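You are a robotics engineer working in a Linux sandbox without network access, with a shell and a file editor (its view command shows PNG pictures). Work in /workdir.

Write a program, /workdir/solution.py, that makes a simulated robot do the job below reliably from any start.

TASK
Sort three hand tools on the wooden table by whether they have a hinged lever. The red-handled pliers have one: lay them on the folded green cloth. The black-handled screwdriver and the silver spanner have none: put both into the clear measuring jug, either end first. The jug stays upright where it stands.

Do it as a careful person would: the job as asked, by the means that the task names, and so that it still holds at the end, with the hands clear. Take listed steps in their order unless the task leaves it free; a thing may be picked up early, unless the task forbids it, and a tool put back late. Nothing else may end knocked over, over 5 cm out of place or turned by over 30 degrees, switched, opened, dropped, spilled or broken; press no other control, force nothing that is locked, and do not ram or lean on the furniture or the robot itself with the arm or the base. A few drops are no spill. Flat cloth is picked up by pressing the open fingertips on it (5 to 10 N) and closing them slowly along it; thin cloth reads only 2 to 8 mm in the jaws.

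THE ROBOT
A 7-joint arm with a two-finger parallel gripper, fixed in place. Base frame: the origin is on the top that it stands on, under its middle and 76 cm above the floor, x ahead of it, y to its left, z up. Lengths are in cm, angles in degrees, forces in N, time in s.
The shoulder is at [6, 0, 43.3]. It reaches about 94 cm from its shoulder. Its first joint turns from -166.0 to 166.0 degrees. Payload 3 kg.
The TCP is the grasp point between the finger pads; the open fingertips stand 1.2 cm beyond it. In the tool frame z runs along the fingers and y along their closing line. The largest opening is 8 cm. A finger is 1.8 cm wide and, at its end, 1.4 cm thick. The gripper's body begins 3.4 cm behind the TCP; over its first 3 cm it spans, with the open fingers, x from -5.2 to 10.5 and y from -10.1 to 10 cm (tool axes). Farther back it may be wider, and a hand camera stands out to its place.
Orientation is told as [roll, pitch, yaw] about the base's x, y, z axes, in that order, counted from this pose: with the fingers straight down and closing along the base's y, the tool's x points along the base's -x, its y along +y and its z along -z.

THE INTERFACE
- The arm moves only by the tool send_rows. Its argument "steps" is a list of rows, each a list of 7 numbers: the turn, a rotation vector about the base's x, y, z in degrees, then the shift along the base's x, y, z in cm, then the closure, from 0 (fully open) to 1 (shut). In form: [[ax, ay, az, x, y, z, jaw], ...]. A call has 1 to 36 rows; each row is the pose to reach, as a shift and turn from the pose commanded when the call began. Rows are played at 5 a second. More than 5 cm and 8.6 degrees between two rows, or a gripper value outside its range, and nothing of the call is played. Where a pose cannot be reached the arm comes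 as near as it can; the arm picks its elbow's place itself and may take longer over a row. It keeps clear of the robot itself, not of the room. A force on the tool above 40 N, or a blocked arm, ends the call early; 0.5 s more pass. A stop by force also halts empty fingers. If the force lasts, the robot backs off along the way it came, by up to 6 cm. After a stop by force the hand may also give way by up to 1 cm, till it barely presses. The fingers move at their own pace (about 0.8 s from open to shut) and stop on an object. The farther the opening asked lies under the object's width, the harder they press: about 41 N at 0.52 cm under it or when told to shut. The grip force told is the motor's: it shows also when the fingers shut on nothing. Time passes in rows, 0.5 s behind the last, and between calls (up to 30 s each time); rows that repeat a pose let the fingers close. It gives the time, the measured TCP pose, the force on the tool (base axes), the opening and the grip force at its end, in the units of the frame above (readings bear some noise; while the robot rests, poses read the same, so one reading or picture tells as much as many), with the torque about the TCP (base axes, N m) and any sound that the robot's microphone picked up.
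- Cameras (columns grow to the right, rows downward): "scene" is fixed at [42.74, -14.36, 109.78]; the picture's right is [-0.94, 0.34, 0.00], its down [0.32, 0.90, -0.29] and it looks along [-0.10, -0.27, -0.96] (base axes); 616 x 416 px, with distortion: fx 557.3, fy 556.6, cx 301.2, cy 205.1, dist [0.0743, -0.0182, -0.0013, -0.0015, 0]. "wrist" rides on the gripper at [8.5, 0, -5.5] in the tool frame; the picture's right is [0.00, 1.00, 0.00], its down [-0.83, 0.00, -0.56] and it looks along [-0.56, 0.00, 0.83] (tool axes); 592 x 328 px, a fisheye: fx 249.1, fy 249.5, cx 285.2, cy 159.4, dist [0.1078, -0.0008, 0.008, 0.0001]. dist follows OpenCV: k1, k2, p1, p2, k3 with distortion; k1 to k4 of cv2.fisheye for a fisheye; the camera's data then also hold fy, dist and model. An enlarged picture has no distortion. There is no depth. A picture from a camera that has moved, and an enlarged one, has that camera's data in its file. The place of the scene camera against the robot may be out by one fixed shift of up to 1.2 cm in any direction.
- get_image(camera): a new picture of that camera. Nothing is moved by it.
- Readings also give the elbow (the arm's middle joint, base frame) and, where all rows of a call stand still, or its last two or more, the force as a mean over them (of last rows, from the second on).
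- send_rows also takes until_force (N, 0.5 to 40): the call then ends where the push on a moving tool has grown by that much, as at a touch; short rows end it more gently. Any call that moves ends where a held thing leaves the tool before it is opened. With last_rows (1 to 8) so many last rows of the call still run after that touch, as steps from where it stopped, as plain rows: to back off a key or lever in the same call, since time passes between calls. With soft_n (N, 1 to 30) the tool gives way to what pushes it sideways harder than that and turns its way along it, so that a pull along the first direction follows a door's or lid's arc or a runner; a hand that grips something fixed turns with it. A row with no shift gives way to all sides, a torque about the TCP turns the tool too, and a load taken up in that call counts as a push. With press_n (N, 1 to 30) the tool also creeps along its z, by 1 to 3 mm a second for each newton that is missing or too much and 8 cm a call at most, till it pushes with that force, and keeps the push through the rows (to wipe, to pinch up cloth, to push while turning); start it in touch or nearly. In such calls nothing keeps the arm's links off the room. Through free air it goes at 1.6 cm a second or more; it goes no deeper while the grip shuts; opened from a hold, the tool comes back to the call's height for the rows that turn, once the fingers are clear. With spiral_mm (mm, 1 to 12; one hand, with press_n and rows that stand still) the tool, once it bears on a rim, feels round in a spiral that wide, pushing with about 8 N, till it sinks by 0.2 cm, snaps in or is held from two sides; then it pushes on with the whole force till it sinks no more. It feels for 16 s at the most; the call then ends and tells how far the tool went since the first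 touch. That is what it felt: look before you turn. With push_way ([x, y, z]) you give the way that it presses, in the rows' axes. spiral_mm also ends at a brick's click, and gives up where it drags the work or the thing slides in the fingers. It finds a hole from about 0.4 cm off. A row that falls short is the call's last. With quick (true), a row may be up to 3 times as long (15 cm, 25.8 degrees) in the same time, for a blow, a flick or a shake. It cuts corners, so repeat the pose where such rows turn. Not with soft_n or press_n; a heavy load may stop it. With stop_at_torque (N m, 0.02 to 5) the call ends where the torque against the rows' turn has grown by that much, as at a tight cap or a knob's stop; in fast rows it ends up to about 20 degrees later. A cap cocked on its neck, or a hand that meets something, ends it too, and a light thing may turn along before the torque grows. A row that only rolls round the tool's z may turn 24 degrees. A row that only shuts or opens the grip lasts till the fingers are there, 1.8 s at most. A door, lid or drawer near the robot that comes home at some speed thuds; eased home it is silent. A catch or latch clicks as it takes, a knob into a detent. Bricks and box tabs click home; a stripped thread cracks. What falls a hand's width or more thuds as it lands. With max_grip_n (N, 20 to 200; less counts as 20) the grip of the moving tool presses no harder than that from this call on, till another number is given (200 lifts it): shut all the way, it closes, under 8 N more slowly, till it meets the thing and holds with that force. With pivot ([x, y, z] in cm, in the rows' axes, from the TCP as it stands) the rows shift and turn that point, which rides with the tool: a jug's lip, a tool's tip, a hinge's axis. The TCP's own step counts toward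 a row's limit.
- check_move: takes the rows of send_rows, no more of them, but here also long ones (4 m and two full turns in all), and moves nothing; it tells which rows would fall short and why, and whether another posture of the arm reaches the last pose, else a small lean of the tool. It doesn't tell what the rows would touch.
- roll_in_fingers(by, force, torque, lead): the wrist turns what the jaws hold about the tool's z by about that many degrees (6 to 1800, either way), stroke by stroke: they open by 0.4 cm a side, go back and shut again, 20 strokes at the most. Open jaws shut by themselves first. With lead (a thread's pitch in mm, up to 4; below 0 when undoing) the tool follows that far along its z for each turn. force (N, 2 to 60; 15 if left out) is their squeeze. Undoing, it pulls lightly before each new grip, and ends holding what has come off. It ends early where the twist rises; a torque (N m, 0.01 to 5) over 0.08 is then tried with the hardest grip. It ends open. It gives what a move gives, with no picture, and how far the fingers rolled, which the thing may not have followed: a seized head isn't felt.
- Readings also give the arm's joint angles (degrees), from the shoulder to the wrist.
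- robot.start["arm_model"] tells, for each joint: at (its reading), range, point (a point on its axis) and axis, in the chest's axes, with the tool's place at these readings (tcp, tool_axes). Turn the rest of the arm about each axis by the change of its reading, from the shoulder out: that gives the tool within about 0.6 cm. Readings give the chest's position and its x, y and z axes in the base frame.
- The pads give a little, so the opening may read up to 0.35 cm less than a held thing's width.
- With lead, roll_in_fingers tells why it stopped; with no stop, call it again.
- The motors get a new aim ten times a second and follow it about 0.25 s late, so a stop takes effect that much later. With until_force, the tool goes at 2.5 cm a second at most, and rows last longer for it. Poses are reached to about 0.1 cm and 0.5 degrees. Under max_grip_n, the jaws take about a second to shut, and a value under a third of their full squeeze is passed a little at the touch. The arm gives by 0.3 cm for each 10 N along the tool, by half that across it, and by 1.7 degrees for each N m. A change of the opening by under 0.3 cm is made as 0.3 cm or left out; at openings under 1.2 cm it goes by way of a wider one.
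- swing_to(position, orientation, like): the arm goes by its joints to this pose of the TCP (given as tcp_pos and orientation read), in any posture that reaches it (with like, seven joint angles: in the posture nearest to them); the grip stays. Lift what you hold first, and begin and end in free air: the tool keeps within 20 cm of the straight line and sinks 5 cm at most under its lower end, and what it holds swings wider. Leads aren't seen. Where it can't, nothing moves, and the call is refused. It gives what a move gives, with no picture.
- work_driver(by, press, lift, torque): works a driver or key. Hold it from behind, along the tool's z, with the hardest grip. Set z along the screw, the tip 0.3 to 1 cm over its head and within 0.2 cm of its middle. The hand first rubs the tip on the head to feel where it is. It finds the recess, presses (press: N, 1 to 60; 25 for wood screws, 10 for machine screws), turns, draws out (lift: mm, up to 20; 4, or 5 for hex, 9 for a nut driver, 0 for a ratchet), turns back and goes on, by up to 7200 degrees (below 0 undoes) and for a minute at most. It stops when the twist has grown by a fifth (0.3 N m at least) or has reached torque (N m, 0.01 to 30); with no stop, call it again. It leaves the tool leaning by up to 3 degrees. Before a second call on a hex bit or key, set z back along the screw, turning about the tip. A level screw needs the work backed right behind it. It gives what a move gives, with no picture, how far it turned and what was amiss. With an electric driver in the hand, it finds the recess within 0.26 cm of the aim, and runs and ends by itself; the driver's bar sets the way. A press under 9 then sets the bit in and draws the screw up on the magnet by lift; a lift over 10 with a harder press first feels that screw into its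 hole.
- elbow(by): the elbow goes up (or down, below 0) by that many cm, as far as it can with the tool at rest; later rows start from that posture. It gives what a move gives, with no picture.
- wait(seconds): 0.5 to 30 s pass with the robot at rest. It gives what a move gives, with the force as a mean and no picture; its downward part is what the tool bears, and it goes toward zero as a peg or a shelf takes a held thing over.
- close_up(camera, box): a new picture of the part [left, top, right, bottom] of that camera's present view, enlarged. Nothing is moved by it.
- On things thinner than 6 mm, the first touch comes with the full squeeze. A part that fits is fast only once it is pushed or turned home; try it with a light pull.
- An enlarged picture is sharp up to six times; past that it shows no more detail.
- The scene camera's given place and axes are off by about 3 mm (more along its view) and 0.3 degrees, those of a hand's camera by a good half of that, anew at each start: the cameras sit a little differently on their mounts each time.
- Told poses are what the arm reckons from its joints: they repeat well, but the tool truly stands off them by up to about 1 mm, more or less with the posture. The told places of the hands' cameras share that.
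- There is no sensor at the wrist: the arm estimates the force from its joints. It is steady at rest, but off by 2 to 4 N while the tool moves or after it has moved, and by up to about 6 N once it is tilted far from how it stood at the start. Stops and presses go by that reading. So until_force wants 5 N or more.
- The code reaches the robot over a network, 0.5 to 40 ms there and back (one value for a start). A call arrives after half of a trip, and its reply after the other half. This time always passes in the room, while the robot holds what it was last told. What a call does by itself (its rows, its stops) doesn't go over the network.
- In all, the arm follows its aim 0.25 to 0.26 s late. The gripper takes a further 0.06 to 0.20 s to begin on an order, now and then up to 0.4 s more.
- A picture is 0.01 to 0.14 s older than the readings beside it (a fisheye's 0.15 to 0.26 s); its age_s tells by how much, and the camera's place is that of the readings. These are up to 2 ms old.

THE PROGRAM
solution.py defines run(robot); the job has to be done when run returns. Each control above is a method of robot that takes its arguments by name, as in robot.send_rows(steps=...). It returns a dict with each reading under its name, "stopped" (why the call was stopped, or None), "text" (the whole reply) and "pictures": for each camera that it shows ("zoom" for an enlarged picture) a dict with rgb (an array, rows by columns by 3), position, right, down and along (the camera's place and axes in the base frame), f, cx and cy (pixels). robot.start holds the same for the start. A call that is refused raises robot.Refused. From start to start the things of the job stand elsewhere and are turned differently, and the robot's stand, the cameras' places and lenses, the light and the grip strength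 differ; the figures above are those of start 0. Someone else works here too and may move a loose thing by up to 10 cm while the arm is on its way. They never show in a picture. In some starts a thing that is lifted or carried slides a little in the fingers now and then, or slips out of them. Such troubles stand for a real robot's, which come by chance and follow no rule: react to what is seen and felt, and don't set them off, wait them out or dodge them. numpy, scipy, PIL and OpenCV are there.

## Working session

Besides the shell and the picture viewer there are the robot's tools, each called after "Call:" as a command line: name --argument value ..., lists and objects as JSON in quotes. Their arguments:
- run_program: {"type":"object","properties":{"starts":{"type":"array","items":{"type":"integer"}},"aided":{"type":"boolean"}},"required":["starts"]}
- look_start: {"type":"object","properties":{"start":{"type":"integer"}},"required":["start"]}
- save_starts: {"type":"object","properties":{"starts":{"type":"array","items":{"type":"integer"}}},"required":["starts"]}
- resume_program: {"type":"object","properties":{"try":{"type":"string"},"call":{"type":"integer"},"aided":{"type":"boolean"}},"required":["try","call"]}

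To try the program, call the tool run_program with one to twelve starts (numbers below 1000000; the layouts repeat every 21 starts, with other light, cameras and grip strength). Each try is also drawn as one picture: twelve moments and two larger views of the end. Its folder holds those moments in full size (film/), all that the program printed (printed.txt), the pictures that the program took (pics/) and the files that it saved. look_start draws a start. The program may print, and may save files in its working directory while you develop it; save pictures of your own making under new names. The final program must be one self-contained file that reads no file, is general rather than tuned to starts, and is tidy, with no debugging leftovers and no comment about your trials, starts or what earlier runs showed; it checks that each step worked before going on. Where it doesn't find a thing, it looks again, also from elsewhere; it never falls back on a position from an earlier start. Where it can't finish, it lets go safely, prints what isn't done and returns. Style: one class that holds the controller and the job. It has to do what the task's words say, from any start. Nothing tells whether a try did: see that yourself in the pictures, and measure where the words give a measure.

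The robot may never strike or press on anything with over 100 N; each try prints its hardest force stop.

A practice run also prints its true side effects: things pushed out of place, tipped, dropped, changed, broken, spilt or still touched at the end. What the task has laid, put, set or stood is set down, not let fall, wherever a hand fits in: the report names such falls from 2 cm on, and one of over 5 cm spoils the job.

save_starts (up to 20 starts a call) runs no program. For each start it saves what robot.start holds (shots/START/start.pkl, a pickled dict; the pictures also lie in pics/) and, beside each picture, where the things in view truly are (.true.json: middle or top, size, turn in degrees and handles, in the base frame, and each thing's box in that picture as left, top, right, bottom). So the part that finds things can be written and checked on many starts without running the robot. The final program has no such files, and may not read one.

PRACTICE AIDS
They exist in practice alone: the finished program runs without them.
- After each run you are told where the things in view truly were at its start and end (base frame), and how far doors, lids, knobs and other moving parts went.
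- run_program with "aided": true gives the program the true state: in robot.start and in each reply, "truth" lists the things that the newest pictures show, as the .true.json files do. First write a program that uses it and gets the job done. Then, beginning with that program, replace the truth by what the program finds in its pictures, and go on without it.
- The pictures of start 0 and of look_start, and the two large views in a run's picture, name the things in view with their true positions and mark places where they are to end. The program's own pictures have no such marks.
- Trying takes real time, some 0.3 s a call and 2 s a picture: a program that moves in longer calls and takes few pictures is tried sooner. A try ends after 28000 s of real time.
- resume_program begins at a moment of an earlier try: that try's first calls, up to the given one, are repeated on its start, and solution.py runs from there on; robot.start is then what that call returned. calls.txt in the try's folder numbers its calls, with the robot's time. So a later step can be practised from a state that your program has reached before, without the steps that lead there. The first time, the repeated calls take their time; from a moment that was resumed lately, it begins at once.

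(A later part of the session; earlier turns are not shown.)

```bash
cd /workdir; cat dev/src/50_job.py
```

```text
    # ------------------------------------------------------------------ finding the things

    def prepared(self, view, name, pose=None):
        """A picture made ready for finding a thing: blank where it shows another in the hand.

        For a tool the cloth shows as table, and gives the level if the pose is on it.
        """
        tone, level = view["tone"].copy(), 0.0
        if name in TOOLS and "cloth" in self.things:
            cloth = silhouette(view, [placed(1.1 * tool_points("cloth"), *frame_of(self.things["cloth"]))])
            tone[cloth & (tone @ GREEN > 0.5)] = 0.0
            level = 0.0 if pose is None else self.resting_frame(name, pose)[0][2]
        if self.held and self.held.name != name:
            parts = [placed(part, self.held.position, self.held.axes) for part in tool_parts(self.held.name)]
            tone[silhouette(view, [placed(part, *self.measured_pose()) for part in parts])] = np.nan
        return dict(view, tone=tone, position=view["position"] - level * UP)

    def spot(self, name, view, centre, reach, least=0.0):
        """Look for a thing round a centre in a picture, and note its pose if it shows well."""
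        found = candidates(self.prepared(view, name), name, centre, reach)
        if not found or found[0][0] < max(SURE[name], least):
            return False
        self.note(name, sharpen(self.prepared(view, name, found[0][1]), name, found[0][1]))
        return True

    def confirm(self, name, view):
        """Whether a near picture shows a thing, at least in part, where it was; its pose is made exact."""
        before = np.append(self.things[name], self.spread * (name == "pliers"))
        near = self.prepared(view, name, before)
        score = polish(near, name, before, 0.5, partly=True)[1]
        if not self.spot(name, view, before, 14, least=score + 0.1):
            if score < SURE_NEAR[name]:
                self.surveyed.discard(name)
                return False
            self.note(name, sharpen(near, name, before))
        return is_near(self.things[name], before, 1.5, np.inf if name == "jug" else 8)

    def note(self, name, pose):
        if name == "jug" and not is_near(pose, self.things.get(name), 2.0):
            self.handle_yaw = None
        if name == "pliers":
            self.spread = abs(pose[3])
        self.things[name] = pose[:3]

    def scan(self, names):
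        """Mark those of these things for a new survey that the scene camera shows to have moved."""
        view = self.picture("scene")
        for name in self.things.keys() & names:
            pose = self.things[name]
            found = candidates(self.prepared(view, name), name, pose, 16)
            there = [score for score, other in found if is_near(other, pose, 2.5)]
            if found and found[0][0] > max([SURE[name]] + there) + 0.05:
                # What has raised an alarm once and is still there has been looked into.
                if not any(is_near(found[0][1], other, 1.5) for other in self.alarms):
                    self.alarms.append(found[0][1])
                    self.surveyed.discard(name)

    def park(self, side):
        """Raise the hand and bring it near the stand, turned aside from the scene camera's view."""
        yaws = np.arange(-180, 180, 30)
        position = self.shoulder + 42 * heading(bearing(self.middle - self.shoulder) + side) + 12 * UP
        return self.travel_to_best(np.tile(position, (len(yaws), 1)), aim(yaws, 0.0), np.zeros(len(yaws)))

    def leads(self, name):
        """Places to look for a thing: where it was, what the scene camera suggests, then all over."""
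        if name in self.things:
            yield self.things[name]
        for side in (None, -45, 45):
            if side is None or self.park(side):
                view = self.prepared(self.picture("scene"), name)
                for score, pose in candidates(view, name, self.middle, SEARCH_REACH)[:2]:
                    if score > SURE[name] - 0.1:
                        yield pose
        for place in self.middle + 27 * heading(np.arange(0, 360, 60)):
            if np.linalg.norm((place - self.shoulder)[:2]) > 25:
                yield place

    def find(self, name):
        """Bring the wrist camera over a thing; gives the picture that shows it, or None."""
        tried = []
        for place in self.leads(name):
            if any(is_near(place, other, 6) for other in tried):
                continue
            tried.append(place)
            for _ in range(3):
                if not self.hover_over(frame_of(place)[0]):
                    break
                view = self.picture("wrist")
                if not self.spot(name, view, place, 26):
                    break
                if is_near(self.things[name], place, 7):
                    return view
                place = self.things[name]
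        self.things.pop(name, None)
        return None

    def survey(self, name):
        """Find a thing and map what stands round it; True if it was found."""
        view = self.find(name)
        if view:
            for other, pose in self.things.items():
                if other != name and is_near(pose, self.things[name], 30):
                    self.spot(other, view, pose, 18, least=SURE[other] + 0.12)
            views = self.stereo_pictures(view)
            self.map_clutter(views, self.things[name])
            if name == "jug":
                self.handle_yaw = handle_yaw(views, self.things[name])
        self.surveyed.add(name)
        return view is not None

    def in_place(self, name):
        """Look whether a tool is where it belongs."""
        view = self.find(GOALS[name])
        if view is None:
            return False
        if name == "pliers":
            return (self.spot(name, view, self.things["cloth"], 14)
                    and self.cloth_margin(placed(tool_points(name), *frame_of(self.things[name]))).min() > -2.5)
        for tool in (*self.jug_contents, name):
            score, spine = leaning_tool(view, tool, self.things["jug"])
            if score > SURE_IN_JUG:
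                self.jug_contents[tool] = spine
                self.things.pop(tool, None)
        return name in self.jug_contents

    # ------------------------------------------------------------------ handling the tools

    def take(self, name, grasps):
        """Grip a tool in the first hold that the arm reaches, looking at it again on the way down."""
        self.opening = max(hold.opening for hold, _ in grasps[:8])
        index = self.reach([move for _, move in grasps])
        if index is None:
            self.missed_holds += {self.grip_key(hold) for hold, _ in grasps[:8]}
            raise RuntimeError(f"the arm did not reach the {name}")
        hold = grasps[index][0]
        self.opening = hold.opening
        if not self.confirm(name, self.picture("wrist")):
            self.missed_holds += [self.grip_key(hold)] * (name not in self.surveyed)
            raise RuntimeError(f"the {name} did not show where it was seen before")
        position, axes = self.hand_on(hold, self.things[name])
        self.follow(position + 4 * UP, axes, 2.5)
        if not self.follow(position, axes, 1.0, until_force=TOUCH):
            self.shift(0.1 * UP)
        # A finger may come down on the edge of the cloth.
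        allowed = 0.6 + SIZES["cloth"][2] * (-5 < self.cloth_margin(position) < 5)
        if self.position[2] < position[2] + allowed:
            gap = self.set_opening(0.0)
            if abs(gap - hold.width) < 0.15 * hold.width + 0.2:
                self.held = hold._replace(width=gap)
                return
        self.set_opening(hold.opening)
        self.shift(LOOK_HEIGHT * UP, 2.0)
        self.missed_holds.append(self.grip_key(hold))
        self.surveyed.discard(name)
        raise RuntimeError(f"the fingers did not get the {name}")

    def check_hold(self, view):
        """See how a tool with a handle sits in the fingers, and note it if it has slid or pivoted."""
        hold, (position, hand) = self.held, self.measured_pose()
        slides, sags, pivots = combinations(np.arange(-3, 3.1, 0.5), [-1, -0.5, 0, 0.5], np.arange(-60, 61, 4))
        turned = turn([0, 1, 0], pivots)
        offsets = hold.position + slides[:, None] * hold.axes[:, 0] + sags[:, None] * hold.axes[:, 2]
        offsets, axes = (turned @ offsets[..., None])[..., 0], turned @ hold.axes
        scores = match(self.prepared(view, hold.name), hold.name, position + offsets @ hand.T, hand @ axes,
                       0.3, 0.5, partly=True)
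        changes = np.abs(slides) / 3 + np.abs(sags) + np.abs(pivots) / 50
        best = np.argmax(scores - 0.15 * changes - 0.08 * (changes > 0))
        if scores[best] > SURE[hold.name]:
            self.held = hold._replace(position=offsets[best], axes=axes[best])
        return scores[best], slides[best], sags[best], pivots[best]

    def let_go(self, way):
        """Open the fingers and leave along a way."""
        opening = self.held.opening
        self.release()
        self.set_opening(opening)
        self.follow(way, self.axes, 2.0)

    def lower(self, move, slack):
        """From the outer end of a move, lower the held tool until it rests."""
        if not self.follow(np.vstack([move.way[-2::-1], move.position]), move.axes, 1.0, until_force=TOUCH):
            if np.linalg.norm(self.position - move.position) > slack:
                self.follow(move.way[move.way[:, 2] > self.position[2] - 0.5], move.axes, 2.0)
                raise RuntimeError(f"the {self.held.name} met something on the way down")
            self.shift(0.2 * UP)

    def carry(self, moves):
        """Carry the held tool to the outer end of the first of these moves that the arm can make."""
        index = self.reach(moves)
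        self.require(index is not None, f"no way was found to set the {self.held.name} down")
        return moves[index]

    def lay_on_table(self):
        move = self.carry(self.table_moves(self.held))
        self.lower(move, slack=np.inf)
        self.let_go(move.way)

    def approach(self, goal, travel):
        """Travel toward the cloth or the jug until it shows where it is expected.

        If it shows nowhere, the step ends for a new survey; after that the survey is trusted.
        """
        for _ in range(3):
            travel()
            view = self.picture("wrist")
            if self.held.name != "spanner":
                self.check_hold(view)
            if self.confirm(goal, view):
                return
            if goal not in self.surveyed:
                if goal in self.unclear:
                    self.surveyed.add(goal)
                    return
                self.unclear.add(goal)
                break
        raise RuntimeError(f"the {goal} did not show where it was seen before")

    def put_in_place(self, goal, slack):
        """From close by, bring the held tool down on the cloth or into the jug, and let it go."""
        moves = self.final_moves(self.held)
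        yaw = yaw_and_swing(self.axes)[0]
        moves.sort(key=lambda move: move.cost + abs(wrap(yaw_and_swing(move.axes)[0] - yaw)) / 40)
        move = next((move for move in moves[:12]
                     if self.glide(move.way[-1], move.axes, [*move.way[-2::-1], move.position])), None)
        move = move or self.carry(moves)
        self.scan([goal])
        self.require(goal in self.surveyed, f"the {goal} seems to have been moved")
        self.lower(move, slack)
        self.let_go(move.way)

    def lay_on_cloth(self):
        self.approach("cloth", lambda: self.carry(self.cloth_moves(self.held)))
        self.put_in_place("cloth", slack=2.5)

    def face_jug(self):
        """Carry the tool up to the jug, with the hand still so steep that the camera sees the jug."""
        moves = self.jug_moves(self.held)
        self.require(moves, f"no way was found to stand the {self.held.name} in the jug")
        yaw, above = yaw_and_swing(moves[0].axes)[0], moves[0].way[-1]
        tilts, backs = combinations([0, 10, 20, 30], [0, 5, 10])
        positions = (above - 0.4 * tilts[:, None] * heading(yaw)
                     - backs[:, None] * heading(bearing(above - self.shoulder)))
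        looks = self.best_moves(tilts / 30 + backs / 10, positions, aim(yaw, tilts), positions[:, None])
        self.carry([move for _, move in looks])

    def stand_in_jug(self):
        self.approach("jug", self.face_jug)
        self.put_in_place("jug", slack=2.0)

    def slide(self):
        moves = self.slide_moves(self.held)
        for move in moves[:8]:
            if self.playable(move.position[None], move.axes[None]):
                self.follow(move.position, move.axes, 1.0, until_force=2 * TOUCH)
                break
        self.let_go(self.position + LOOK_HEIGHT * UP)

    # ------------------------------------------------------------------ the job

    def advance(self, name, may_slide):
        """Bring a tool to its place if it can go there, else to a better spot; False if it can't be taken."""
        deliver = self.lay_on_cloth if name == "pliers" else self.stand_in_jug
        ways = [(FINAL_USE[name], self.final_moves, deliver), ("flat", self.table_moves, self.lay_on_table),
                ("slide", self.slide_moves, self.slide)]
        for use, endings, finish in ways[2:] if may_slide else ways[:2]:
            grasps = self.plan(name, use, endings)
            if grasps:
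                self.take(name, grasps)
                if not may_slide:
                    del self.things[name]
                    self.shift(5 * UP, 1.5)
                finish()
                return True
        return False

    def step(self):
        """Clear up after the last step and check it, then take the next; False if there is none."""
        if self.held:
            self.lay_on_table()
        for name in TOOLS:
            if name in self.handled:
                if is_near(self.things[name], self.things.get(GOALS[name]), 18) and self.in_place(name):
                    self.done.add(name)
                self.handled.remove(name)
        left = [name for name in TOOLS if name not in self.done]
        needed = list(dict.fromkeys([GOALS[name] for name in left[::-1]] + left[::-1]))
        if left:
            self.scan(needed)
        for name in needed:
            if name not in self.surveyed:
                self.survey(name)
        left = [name for name in left if {name, GOALS[name]} <= self.things.keys()]
        return any(self.advance(name, may_slide) for may_slide in (False, True) for name in left)

    def withdraw(self):
        """Leave the hand empty and well above everything; a tool still held is set down where it is."""
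        try:
            if self.held:
                self.shift(-UP * self.position[2], 1.0, until_force=TOUCH)
                self.let_go(self.position + LOOK_HEIGHT * UP)
            self.shift(UP * max(0.0, 30 - self.position[2]))
        except (RuntimeError, self.robot.Refused) as trouble:
            print(f"While withdrawing: {trouble}.")

    def run(self):
        self.shift(UP * max(0.0, 48 - self.position[2]))
        view = self.picture("scene")
        for name in SURE:
            found = candidates(view, name, self.middle, SEARCH_REACH)
            if found and found[0][0] > SURE[name]:
                self.note(name, found[0][1])
        fresh_looks = 1
        for _ in range(MAX_STEPS):
            try:
                if not self.step():
                    if len(self.done) == len(TOOLS) or not fresh_looks:
                        break
                    fresh_looks -= 1
                    self.surveyed.clear()
                    self.missed_holds.clear()
            except (RuntimeError, self.robot.Refused) as trouble:
                print(f"Starting this step afresh: {trouble}.")
        self.withdraw()
        for name in TOOLS:
            if name not in self.done:
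                print(f"Not done: the {name} could not be brought to the {GOALS[name]}.")
```

```bash
cd /workdir; cat dev/src/30_class.py
```

```text
class ToolSorter:
    """The controller and the job."""

    def __init__(self, robot):
        self.robot = robot
        self.reading = robot.start
        self.position, self.axes = self.measured_pose()
        self.opening = MAX_OPENING
        model = robot.start["arm_model"]
        self.model = {key: np.array(value, float) for key, value in model.items()}
        self.shoulder = self.model["point"][0] + robot.start["chest position"]
        self.low_limits, self.high_limits = (self.model["range"] + [8, -8]).T.copy()
        self.low_limits[[1, 3]] = -50, 33
        self.mid_roll = self.model["range"][6].mean()
        self.camera_place = (robot.start["pictures"]["wrist"]["position"] - self.position) @ self.axes
        self.camera_errors = [0.0]
        scene = robot.start["pictures"]["scene"]
        self.middle = scene["position"] - scene["along"] * scene["position"][2] / scene["along"][2]
        self.things = {}
        self.handle_yaw = None
        self.spread = 0.0
        self.jug_contents = {}
        self.surveyed, self.handled, self.done = set(), set(), set()
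        self.missed_holds, self.alarms, self.unclear = [], [], set()
        self.held = None
        self.seen_free = np.zeros(GRID_SHAPE, bool)
        self.seen_blocked = np.zeros(GRID_SHAPE, bool)
        self.bare_table = np.zeros(GRID_SHAPE[:2], bool)
        self.clutter_distance = np.full(GRID_SHAPE, 50.0, np.float32)

    # ------------------------------------------------------------------ the arm's kinematics

    def forward(self, joints):
        """For postures (n, 7): the TCP, the hand's axes, and a point and the axis of each joint."""
        axes = np.tile(np.eye(3), (len(joints), 1, 1))
        shift = np.tile(np.array(self.robot.start["chest position"], float), (len(joints), 1))
        pivots, directions = [], []
        for point, axis, change in zip(self.model["point"], unit(self.model["axis"]),
                                       (joints - self.model["at"]).T):
            pivots.append(axes @ point + shift)
            directions.append(axes @ axis)
            axes = axes @ turn(axis, change)
            shift = pivots[-1] - axes @ point
        hand = Rotation.from_matrix(self.model["tool_axes"].T).as_matrix()
        return axes @ self.model["tcp"] + shift, axes @ hand, np.stack(pivots, 1), np.stack(directions, 1)

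    def refine(self, joints, position, axes, rounds=40):
        """Postures near the given ones for these hand poses, and whether each reaches its pose."""
        joints = np.clip(joints, self.low_limits, self.high_limits)
        for done in range(rounds + 1):
            tcp, hand, pivots, directions = self.forward(joints)
            twist = Rotation.from_matrix(axes @ hand.swapaxes(1, 2)).as_rotvec()
            error = np.hstack([position - tcp, 25 * twist])
            size = np.linalg.norm(error, axis=1, keepdims=True)
            if done == rounds:
                return joints, size[:, 0] < 0.1
            error *= np.minimum(1, 12 / (size + 1e-9))
            jacobian = np.concatenate([np.cross(directions, tcp[:, None] - pivots), 25 * directions], 2)
            wish = np.zeros_like(joints)
            if done < rounds - 10:
                wish[:, 2] = -0.2 * np.radians(joints[:, 2])
            free = np.ones_like(joints)
            for _ in range(2):
                usable = jacobian * free[..., None]
                rest = error - np.einsum("nj,nji->ni", wish, usable)
                weights = np.linalg.solve(usable.swapaxes(1, 2) @ usable + 2 * np.eye(6), rest[..., None])
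                step = np.degrees(wish * free + (usable @ weights)[..., 0])
                free *= ~((joints <= self.low_limits) & (step < 0) | (joints >= self.high_limits) & (step > 0))
            joints = np.clip(joints + step, self.low_limits, self.high_limits)

    def wrist_roll(self, position, axes, near):
        """The angle of the last joint, the one nearest to `near`, once the hand is set upright."""
        return near + wrap(bearing(position - self.shoulder) - yaw_and_swing(axes)[0] - near)

    def present_roll(self):
        return self.wrist_roll(self.position, self.axes, self.joints[4] + self.joints[6])

    def upright(self, position, roll):
        """The axes of the upright hand at a position, for an angle of the last joint."""
        return aim(bearing(position - self.shoulder) - roll, 0.0)

    def postures(self, position, axes):
        """The posture in which the upright hand tilts into each pose, and its cost (infinite if none).

        A posture costs more the more it is twisted and the closer it comes to a joint's limit.
        """
        offset = position - 21 * axes[:, :, 2] - self.shoulder
        stretch = np.clip(np.hypot(offset[:, 0], offset[:, 1]), 20, 72)
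        roll = self.wrist_roll(position, axes, self.mid_roll)
        joints = np.zeros((len(position), 7))
        joints[:, 0], joints[:, 5], joints[:, 6] = bearing(offset), 55, roll
        joints[:, 1], joints[:, 3] = 1.3 * stretch - 35, 190 - 1.6 * stretch
        joints, reached = self.refine(joints, position, axes)
        slack = np.minimum(joints - self.low_limits, self.high_limits - joints)
        cost = (((roll - self.mid_roll) / 160) ** 4 + (joints[:, 2] / 60) ** 2 + (joints[:, 4] / 140) ** 2
                + np.clip(1 - joints[:, 5] / 25, 0, 1) + 0.6 * (np.maximum(0, 1 - slack / 12) ** 2).sum(1))
        possible = reached & (np.abs(roll - self.mid_roll) < 153) & (self.arm_clearance(joints) > 1.0)
        return joints, np.where(possible, cost, np.inf)

    # ------------------------------------------------------------------ room to move

    def cloth_margin(self, points):
        """How far inside the cloth's edge points lie, as seen from above."""
        if "cloth" not in self.things:
            return np.full(points.shape[:-1], -np.inf)
        position, axes = frame_of(self.things["cloth"])
        return (SIZES["cloth"][:2] - np.abs((points - position) @ axes)[..., :2]).min(-1)

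    def resting_frame(self, name, poses):
        """Position and axes of a thing at these poses; a tool lies higher on the cloth."""
        position, axes = frame_of(poses)
        if name in TOOLS:
            position = position + SIZES["cloth"][2] * UP * (self.cloth_margin(position) > 0)[..., None]
        return position, axes

    def widening(self, name, x):
        """How much farther than in their shut state the pliers' sides lie out, at a place along them."""
        return abs(x - HINGE) * np.tan(np.radians(self.spread) / 2) if name == "pliers" else 0.0

    def thing_distance(self, name, points):
        """Distance of points from a thing. An unseen handle of the jug counts as all round it."""
        position, axes = self.resting_frame(name, self.things[name])
        if name != "jug":
            length, width, height = SIZES[name]
            width += self.widening(name, -length)
            return box_distance((points - position) @ axes, (-length, -width, -5), (length, width, height))
        local = (points - position) @ turn(UP, self.handle_yaw or 0)
        section = np.stack([np.hypot(local[..., 0], local[..., 1]), np.zeros(local.shape[:-1]), local[..., 2]], -1)
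        local = section if self.handle_yaw is None else local
        return np.min([box_distance(section, (-JUG_RIM, -9, -5), (JUG_RIM, 9, JUG_HEIGHT - 3)),
                       box_distance(section, (JUG_RIM - 0.3, -9, 0), (JUG_RIM, 9, JUG_HEIGHT)),
                       box_distance(np.abs(local), (JUG_RIM, -2, 10), (JUG_SPOUT, 2, JUG_HEIGHT)),
                       box_distance(local, (JUG_FOOT, -1.6, -5), (JUG_HANDLE, 1.6, JUG_HANDLE_TOP))]
                      + [np.linalg.norm(points - position - spine[-1], axis=-1) - SIZES[tool][1]
                         for tool, spine in self.jug_contents.items()], 0)

    def clearance(self, points, ignore=()):
        """Distance of points from the clutter, the stand and the known things; not from the table."""
        flat = points.reshape(-1, 3)
        distance = ndimage.map_coordinates(self.clutter_distance, (flat - GRID_LOW).T, order=1, mode="nearest")
        near = flat[:, 0] < STAND_BOXES[0][1][0] + 12
        for low, high in STAND_BOXES:
            distance[near] = np.minimum(distance[near], box_distance(flat[near], low, high))
        for name, pose in self.things.items():
            near = (np.abs(flat[:, 0] - pose[0]) < 22) & (np.abs(flat[:, 1] - pose[1]) < 22)
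            if name not in ignore:
                distance[near] = np.minimum(distance[near], self.thing_distance(name, flat[near]))
        return distance.reshape(points.shape[:-1])

    def arm_clearance(self, joints):
        """How far the elbow, forearm and wrist stay from everything, the robot's column included."""
        tcp, hand, pivots, _ = self.forward(joints)
        elbow, wrist, along = pivots[:, 3], pivots[:, 4], hand[:, :, 2]
        centres = np.stack([elbow + (wrist - elbow) * part for part in (0, 0.3, 0.6, 0.8, 1)]
                           + [tcp - along * back for back in (14, 21, 27)], 1)
        distance = np.minimum(self.clearance(centres), centres[..., 2])
        column = centres[:, 3:] - self.shoulder
        column[..., 2] = np.maximum(column[..., 2], 0)
        distance[:, 3:] = np.minimum(distance[:, 3:], np.linalg.norm(column, axis=-1) - 10)
        return (distance - [9, 8, 8, 8, 7, 5, 5.5, 5.5]).min(1)

    def table_room(self, points, ignore=()):
        """How far the table is bare round the place under each point."""
        cells = np.moveaxis(np.indices(GRID_SHAPE[:2] + (1,))[..., 0], 0, -1) + GRID_LOW
        bare = ndimage.binary_closing(self.bare_table, np.ones((9, 9))) & (self.clearance(cells, ignore) > 0)
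        return ndimage.map_coordinates(ndimage.distance_transform_edt(bare),
                                       np.moveaxis((points - GRID_LOW)[..., :2], -1, 0), order=1)

    # ------------------------------------------------------------------ moving

    @staticmethod
    def require(condition, trouble):
        """End the present step, which the job then takes up afresh, unless a condition holds."""
        if not condition:
            raise RuntimeError(trouble)

    @property
    def joints(self):
        return np.array(self.reading["joint angles"], float)

    def measured_pose(self):
        turned = Rotation.from_euler("xyz", self.reading["orientation"], degrees=True).as_matrix()
        return np.array(self.reading["tcp_pos"], float), turned @ FINGERS_DOWN

    def rows(self, positions, axes):
        turns = Rotation.from_matrix(axes @ self.axes.T).as_rotvec(degrees=True)
        closure = np.full(len(turns), 1 - self.opening / MAX_OPENING)
        return np.column_stack([turns, positions - self.position, closure]).tolist()

    def follow(self, positions, axes, pace, **options):
        """Go through hand poses at `pace` cm a row, starting and ending softly; True on arrival."""
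        positions = np.vstack([self.position, positions])
        axes = np.concatenate([self.axes[None], np.broadcast_to(axes, (len(positions) - 1, 3, 3))])
        turns = Rotation.from_matrix(axes)
        steps = (turns[1:] * turns[:-1].inv()).as_rotvec()
        lengths = np.maximum(np.linalg.norm(np.diff(positions, axis=0), axis=1),
                             32 * np.linalg.norm(steps, axis=1)) + 1e-6
        marks = np.concatenate([[0], np.cumsum(lengths)])
        for begin, end in itertools.pairwise(np.linspace(0, marks[-1], int(marks[-1] / pace / 30) + 2)):
            count = int(np.ceil((end - begin) / pace)) + 2
            speeds = np.minimum(np.minimum(np.arange(count), np.arange(count)[::-1]) + 1, 2.5)
            parts = np.append(np.cumsum(speeds) / speeds.sum(), [1.0, 1.0])
            place = np.interp(begin + parts * (end - begin), marks, np.arange(len(marks)))
            leg = np.minimum(place.astype(int), len(steps) - 1)
            part = (place - leg)[:, None]
            way = positions[leg] * (1 - part) + positions[leg + 1] * part
            way_axes = (Rotation.from_rotvec(steps[leg] * part) * turns[leg]).as_matrix()
            self.reading = self.robot.send_rows(steps=self.rows(way, way_axes), **options)
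            position, hand = self.measured_pose()
            turned = Rotation.from_matrix(hand @ way_axes[-1].T).magnitude()
            arrived = not self.reading["stopped"] and np.linalg.norm(position - way[-1]) < 0.6 and turned < 0.04
            self.position, self.axes = (way[-1], way_axes[-1]) if arrived else (position, hand)
            self.check_grip()
            if not arrived:
                return False
        return True

    def shift(self, by, pace=3.0, **options):
        return self.follow(self.position + by, self.axes, pace, **options)

    def set_opening(self, opening):
        """Move the fingers and wait for them; gives the gap that is left."""
        self.opening = opening
        self.reading = self.robot.send_rows(steps=self.rows(self.position[None], self.axes[None]) * 7)
        return self.reading["finger_gap"]

    def check_grip(self):
        """Notice when the held tool is gone, to be looked for below, or sits otherwise between the fingers."""
        if self.held and abs(self.reading["finger_gap"] - self.held.width) > 0.6:
            gap = self.set_opening(0.0)
            if gap < 0.15:
                raise RuntimeError(f"the {self.release()} slipped out of the fingers")
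            self.held = self.held._replace(width=gap)
            raise RuntimeError(f"the {self.held.name} shifted in the fingers")

    def release(self):
        """Note that the held tool lies about where the hand has it now; gives its name."""
        hold, self.held = self.held, None
        centre = self.position + self.axes @ hold.position
        self.things[hold.name] = np.append(centre[:2], bearing(self.axes @ hold.axes[:, 0]))
        self.surveyed.discard(hold.name)
        self.handled.add(hold.name)
        self.missed_holds = [key for key in self.missed_holds if key[0] != hold.name]
        return hold.name

    def body_points(self, hold=None):
        """Points on the hand and on a tool in it (the held one by default), in the tool frame."""
        hold = hold or self.held
        if hold is None:
            return hand_points(max(self.opening, self.reading["finger_gap"]), 3.0)
        return np.vstack([hand_points(hold.opening, 3.0), placed(tool_points(hold.name), hold.position, hold.axes)])

    def playable(self, positions, axes):
        """Whether the robot says that it can follow these hand poses from where it is."""
        try:
            answer = self.robot.check_move(steps=self.rows(positions, axes))
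        except self.robot.Refused:
            return False
        return not answer["text"].startswith("would fall short")

    def glide(self, position, axes, then=()):
        """Go to a hand pose, rising over what stands in the way; True on arrival.

        Nothing moves unless the arm can make the whole way, and go on through the points `then`.
        """
        parts = np.linspace(0, 1, 29)[:, None]
        way = self.position + (position - self.position) * parts
        rolls = np.interp(parts[:, 0], [0, 1], [self.present_roll(), self.wrist_roll(position, axes, self.mid_roll)])
        swings = yaw_and_swing(self.axes)[1] * (1 - parts) + yaw_and_swing(axes)[1] * parts
        way_axes = Rotation.from_rotvec(swings).as_matrix() @ self.upright(way, rolls)
        points = placed(self.body_points(), way, way_axes)
        lifts = np.arange(0, 36, 2.0)
        room = np.array([np.minimum(self.clearance(points + UP * lift), points[..., 2] + lift - 1).min(1)
                         for lift in lifts])
        free = room > np.minimum(4.0, np.minimum(room[0, 0] + 20 * parts, room[0, -1] + 20 * (1 - parts))).T - 0.1
        lift = (lifts[free.argmax(0)] * np.maximum(0, 1 - (3 * (parts - parts.T)) ** 2)).max(1)
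        way = np.vstack([way + lift[:, None] * UP, position, *then])
        way_axes = np.concatenate([way_axes, [axes] * (1 + len(then))])
        if not (free.any(0).all() and self.playable(way, way_axes)):
            return False
        count = len(parts) + 1
        return self.follow(way[:count], way_axes[:count], 2.8 if self.held else 4.0)

    def turning_place(self, move):
        """Where the upright hand is to turn on its way to a move; with a tool, low over bare table."""
        depth = self.body_points()[:, 2].max()
        lowest = 6 if self.held else np.clip(max(self.position[2], move.way[-1][2]) - depth, 24, 45)
        reaches, yaws, heights = combinations(np.arange(46 if self.held else 58, 67, 4), np.arange(-140, 141, 5),
                                              lowest + np.arange(0, 25, 6))
        feet = self.shoulder * [1, 1, 0] + reaches[:, None] * heading(yaws) + heights[:, None] * UP
        sweep = feet[:, None] + np.vstack([size * heading(np.arange(0, 360, 30)) for size in (4, 9, 14)])
        costs = heights + np.where(self.clearance(sweep).min(1) > 4, 0, 1000)
        offset = self.held.position if self.held else np.zeros(3)
        for end in (self.position + self.axes @ offset, move.way[-1] + move.axes @ offset):
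            risk = 0.0
            if self.held:
                under = np.concatenate([np.linspace(feet, end, 12, axis=1), sweep[:, 12:24]], 1)
                risk = (np.maximum(0, 1 - self.table_room(under) / 14) ** 2).reshape(-1, 2, 12).mean(2)
                risk, costs = risk[:, 0], costs + 60 * risk[:, 1]
            costs = costs + np.linalg.norm((feet - end)[:, :2], axis=1) * (1 + 6 * risk)
        return feet[costs.argmin()] + depth * UP

    def reach(self, moves):
        """Travel to the outer end of the first move that the arm can make; gives its index or None.

        The hand is set upright, turned, and only then tilted, so that the wrist never has to flip.
        """
        if not moves:
            return None
        place = self.turning_place(moves[0])
        axes = self.upright(place, np.clip(self.present_roll(), self.mid_roll - 145, self.mid_roll + 145))
        if not self.glide(place, axes):
            self.require(not self.reading["stopped"], "the arm met something on its way")
            self.shift(6 * UP)
            self.straighten_arm()
            self.require(self.glide(place + 6 * UP, axes), "the arm found no way on")
        if np.abs(self.joints[[2, 4]]).max() > 20:
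            self.straighten_arm()
        place = self.position
        for index, move in enumerate(moves[:8]):
            roll = self.wrist_roll(move.way[-1], move.axes, self.mid_roll)
            if (self.glide(place, self.upright(place, roll))
                    and self.glide(move.way[-1], move.axes, [*move.way[-2::-1], move.position])):
                return index
            self.require(not self.reading["stopped"], "the arm met something on its way")
        return None

    def straighten_arm(self):
        """Bring the elbow back into the arm's upright plane; from far off that takes a swing high up."""
        try:
            if abs(self.joints[2]) > 70 and not self.held:
                self.shift(UP * max(0.0, 48 - self.position[2]))
                plain = self.postures(self.position[None], self.axes[None])[0][0]
                self.reading = self.robot.swing_to(position=self.reading["tcp_pos"], like=plain.tolist(),
                                                   orientation=self.reading["orientation"])
            else:
                self.reading = self.robot.elbow(by=30)
        except self.robot.Refused:
            return
        self.position, self.axes = self.measured_pose()
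        self.check_grip()

    def travel_to_best(self, positions, axes, costs):
        """Go to the cheapest of these hand poses that can be reached; True on arrival."""
        moves = self.best_moves(costs, positions, axes, positions[:, None])
        return self.reach([move for _, move in moves]) is not None

    # ------------------------------------------------------------------ looking

    def picture(self, camera):
        if camera == "wrist":
            self.reading = self.robot.wait(seconds=0.5)
            self.check_grip()
        return self.develop(self.robot.get_image(camera=camera)["pictures"][camera], camera == "wrist")

    def develop(self, picture, on_wrist):
        """A picture with its log colours and tones added; the wrist camera's is set right, and blank on the hand."""
        colour = cv2.GaussianBlur(np.log(picture["rgb"].astype(np.float32) + 12), (0, 0), 0.6)
        view = dict(picture, colour=colour)
        if on_wrist:
            hand, gap = self.measured_pose(), self.reading["finger_gap"]
            if not self.held:
                self.camera_errors.append(camera_error(view, *hand, gap))
            view["position"] = view["position"] + view["down"] * np.nanmedian(self.camera_errors)
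            colour[silhouette(view, [placed(box_skin(low, high, 0.5), *hand)
                                     for low, high in hand_boxes(gap) if high[0] < 2.5])] = np.nan
        return dict(view, tone=tones(colour))

    def hover_over(self, target, distance=48.0):
        """Bring the wrist camera over a point, looking down at it past the fingers."""
        outward = bearing(target - self.shoulder)
        slants, yaws = combinations([0, 12, 24, 36], np.arange(-180, 180, 30))
        axes = turn(heading(outward - 90), slants) @ aim(outward + yaws, -26.0)
        sight = axes @ (turn([0, -1, 0], 26.0) @ UP)
        positions = target - distance * sight - axes @ self.camera_place
        room = self.clearance(placed(self.body_points(), positions, axes)).min(1)
        return self.travel_to_best(positions, axes, np.where(room > 4, slants / 25, np.inf))

    def stereo_pictures(self, view):
        """A wrist picture just taken and two more, from the corners of a level triangle."""
        views = [view]
        outward = bearing(self.position - self.shoulder)
        if np.linalg.norm((self.position - self.shoulder)[:2]) > 50:
            outward += 180
        for yaw in (outward + 35, outward - 90):
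            self.shift(heading(yaw) * 11, pace=4.0)
            views.append(self.picture("wrist"))
        return views

    def map_clutter(self, views, centre, reach=45.0, step=0.25):
        """Add what three wrist pictures show of the heights round a centre to the clutter map."""
        first = views[0]
        ground = table_grid(centre, reach, step)
        pixels = project(first, ground)
        heights = surface_heights(views, ground, step)
        woods = [wooden(view["tone"]).astype(np.float32) for view in views]
        wood = sample(woods[0], pixels) > 0.5
        coarse = ground[::4, ::4]
        rays = along_rays(first, coarse, np.arange(0.5, 30)[:, None, None])
        modelled = np.min([self.thing_distance(name, rays) for name in self.things]
                          + [box_distance(rays, *STAND_BOXES[0]),
                             np.linalg.norm((rays - self.shoulder)[..., :2], axis=-1) - 12], axis=(0, 1)) < 0.8
        modelled = cv2.resize(np.uint8(modelled), heights.shape, interpolation=cv2.INTER_NEAREST) > 0
        shown = np.isfinite(sample(first["tone"], pixels)[..., 0] + heights)
        solid = ndimage.binary_opening(~wood & ~modelled & shown, np.ones((5, 5)))
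        # Thin and see-through parts match badly, so a tall reading spreads over all that hangs on it.
        tall = ndimage.grey_opening(np.where(solid & (heights > 5), heights, 0), 5)
        for _ in range(int(6 / step)):
            tall = np.where(tall > 0, tall, ndimage.grey_dilation(tall, 5) * solid)
        level = np.maximum((np.clip(np.nan_to_num(heights), 0, 3) + 0.7) * solid, tall)
        level = np.where(shown & ~modelled, level, np.nan).astype(np.float32)

        low = np.maximum(np.append(np.round(centre[:2] - reach), 0) - GRID_LOW, 0).astype(int)
        part = np.s_[low[0]:low[0] + int(2 * reach), low[1]:low[1] + int(2 * reach), :34]
        cells = np.moveaxis(np.indices(GRID_SHAPE)[(slice(None), *part)], 0, -1) + GRID_LOW
        feet = first["position"] + (cells - first["position"]) * (
            first["position"][2] / np.maximum(first["position"][2] - cells[..., 2:], 1))
        spots = np.float32((feet - ground[0, 0])[..., :2] / step)
        surface = sample(level, spots)
        # Low things may have been moved, so there the newest look counts.
        renewed = (cells[..., 2] < 4) & (sample(np.float32(shown), spots) > 0.99)
        self.seen_blocked[part] &= ~renewed
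        self.seen_free[part] &= ~renewed
        self.seen_blocked[part] |= cells[..., 2] < surface - 0.3
        self.seen_free[part] |= cells[..., 2] > surface + 4.0 * (surface > 0.3) - 0.3
        for view, mask in zip(views, woods):
            table = mask * (cv2.blur(np.nan_to_num(view["tone"][..., 2]), (7, 7)) < 0.11)
            self.bare_table[part[:2]] |= sample(table, project(view, cells[:, :, 0])) > 0.99
            self.seen_free[part] |= (sample(mask, project(view, cells)) > 0.99) & (cells[..., 2] > 4)
        occupied = self.seen_blocked & ~self.seen_free
        if occupied.any():
            self.clutter_distance = ndimage.distance_transform_edt(~occupied).astype(np.float32) - 0.5
```

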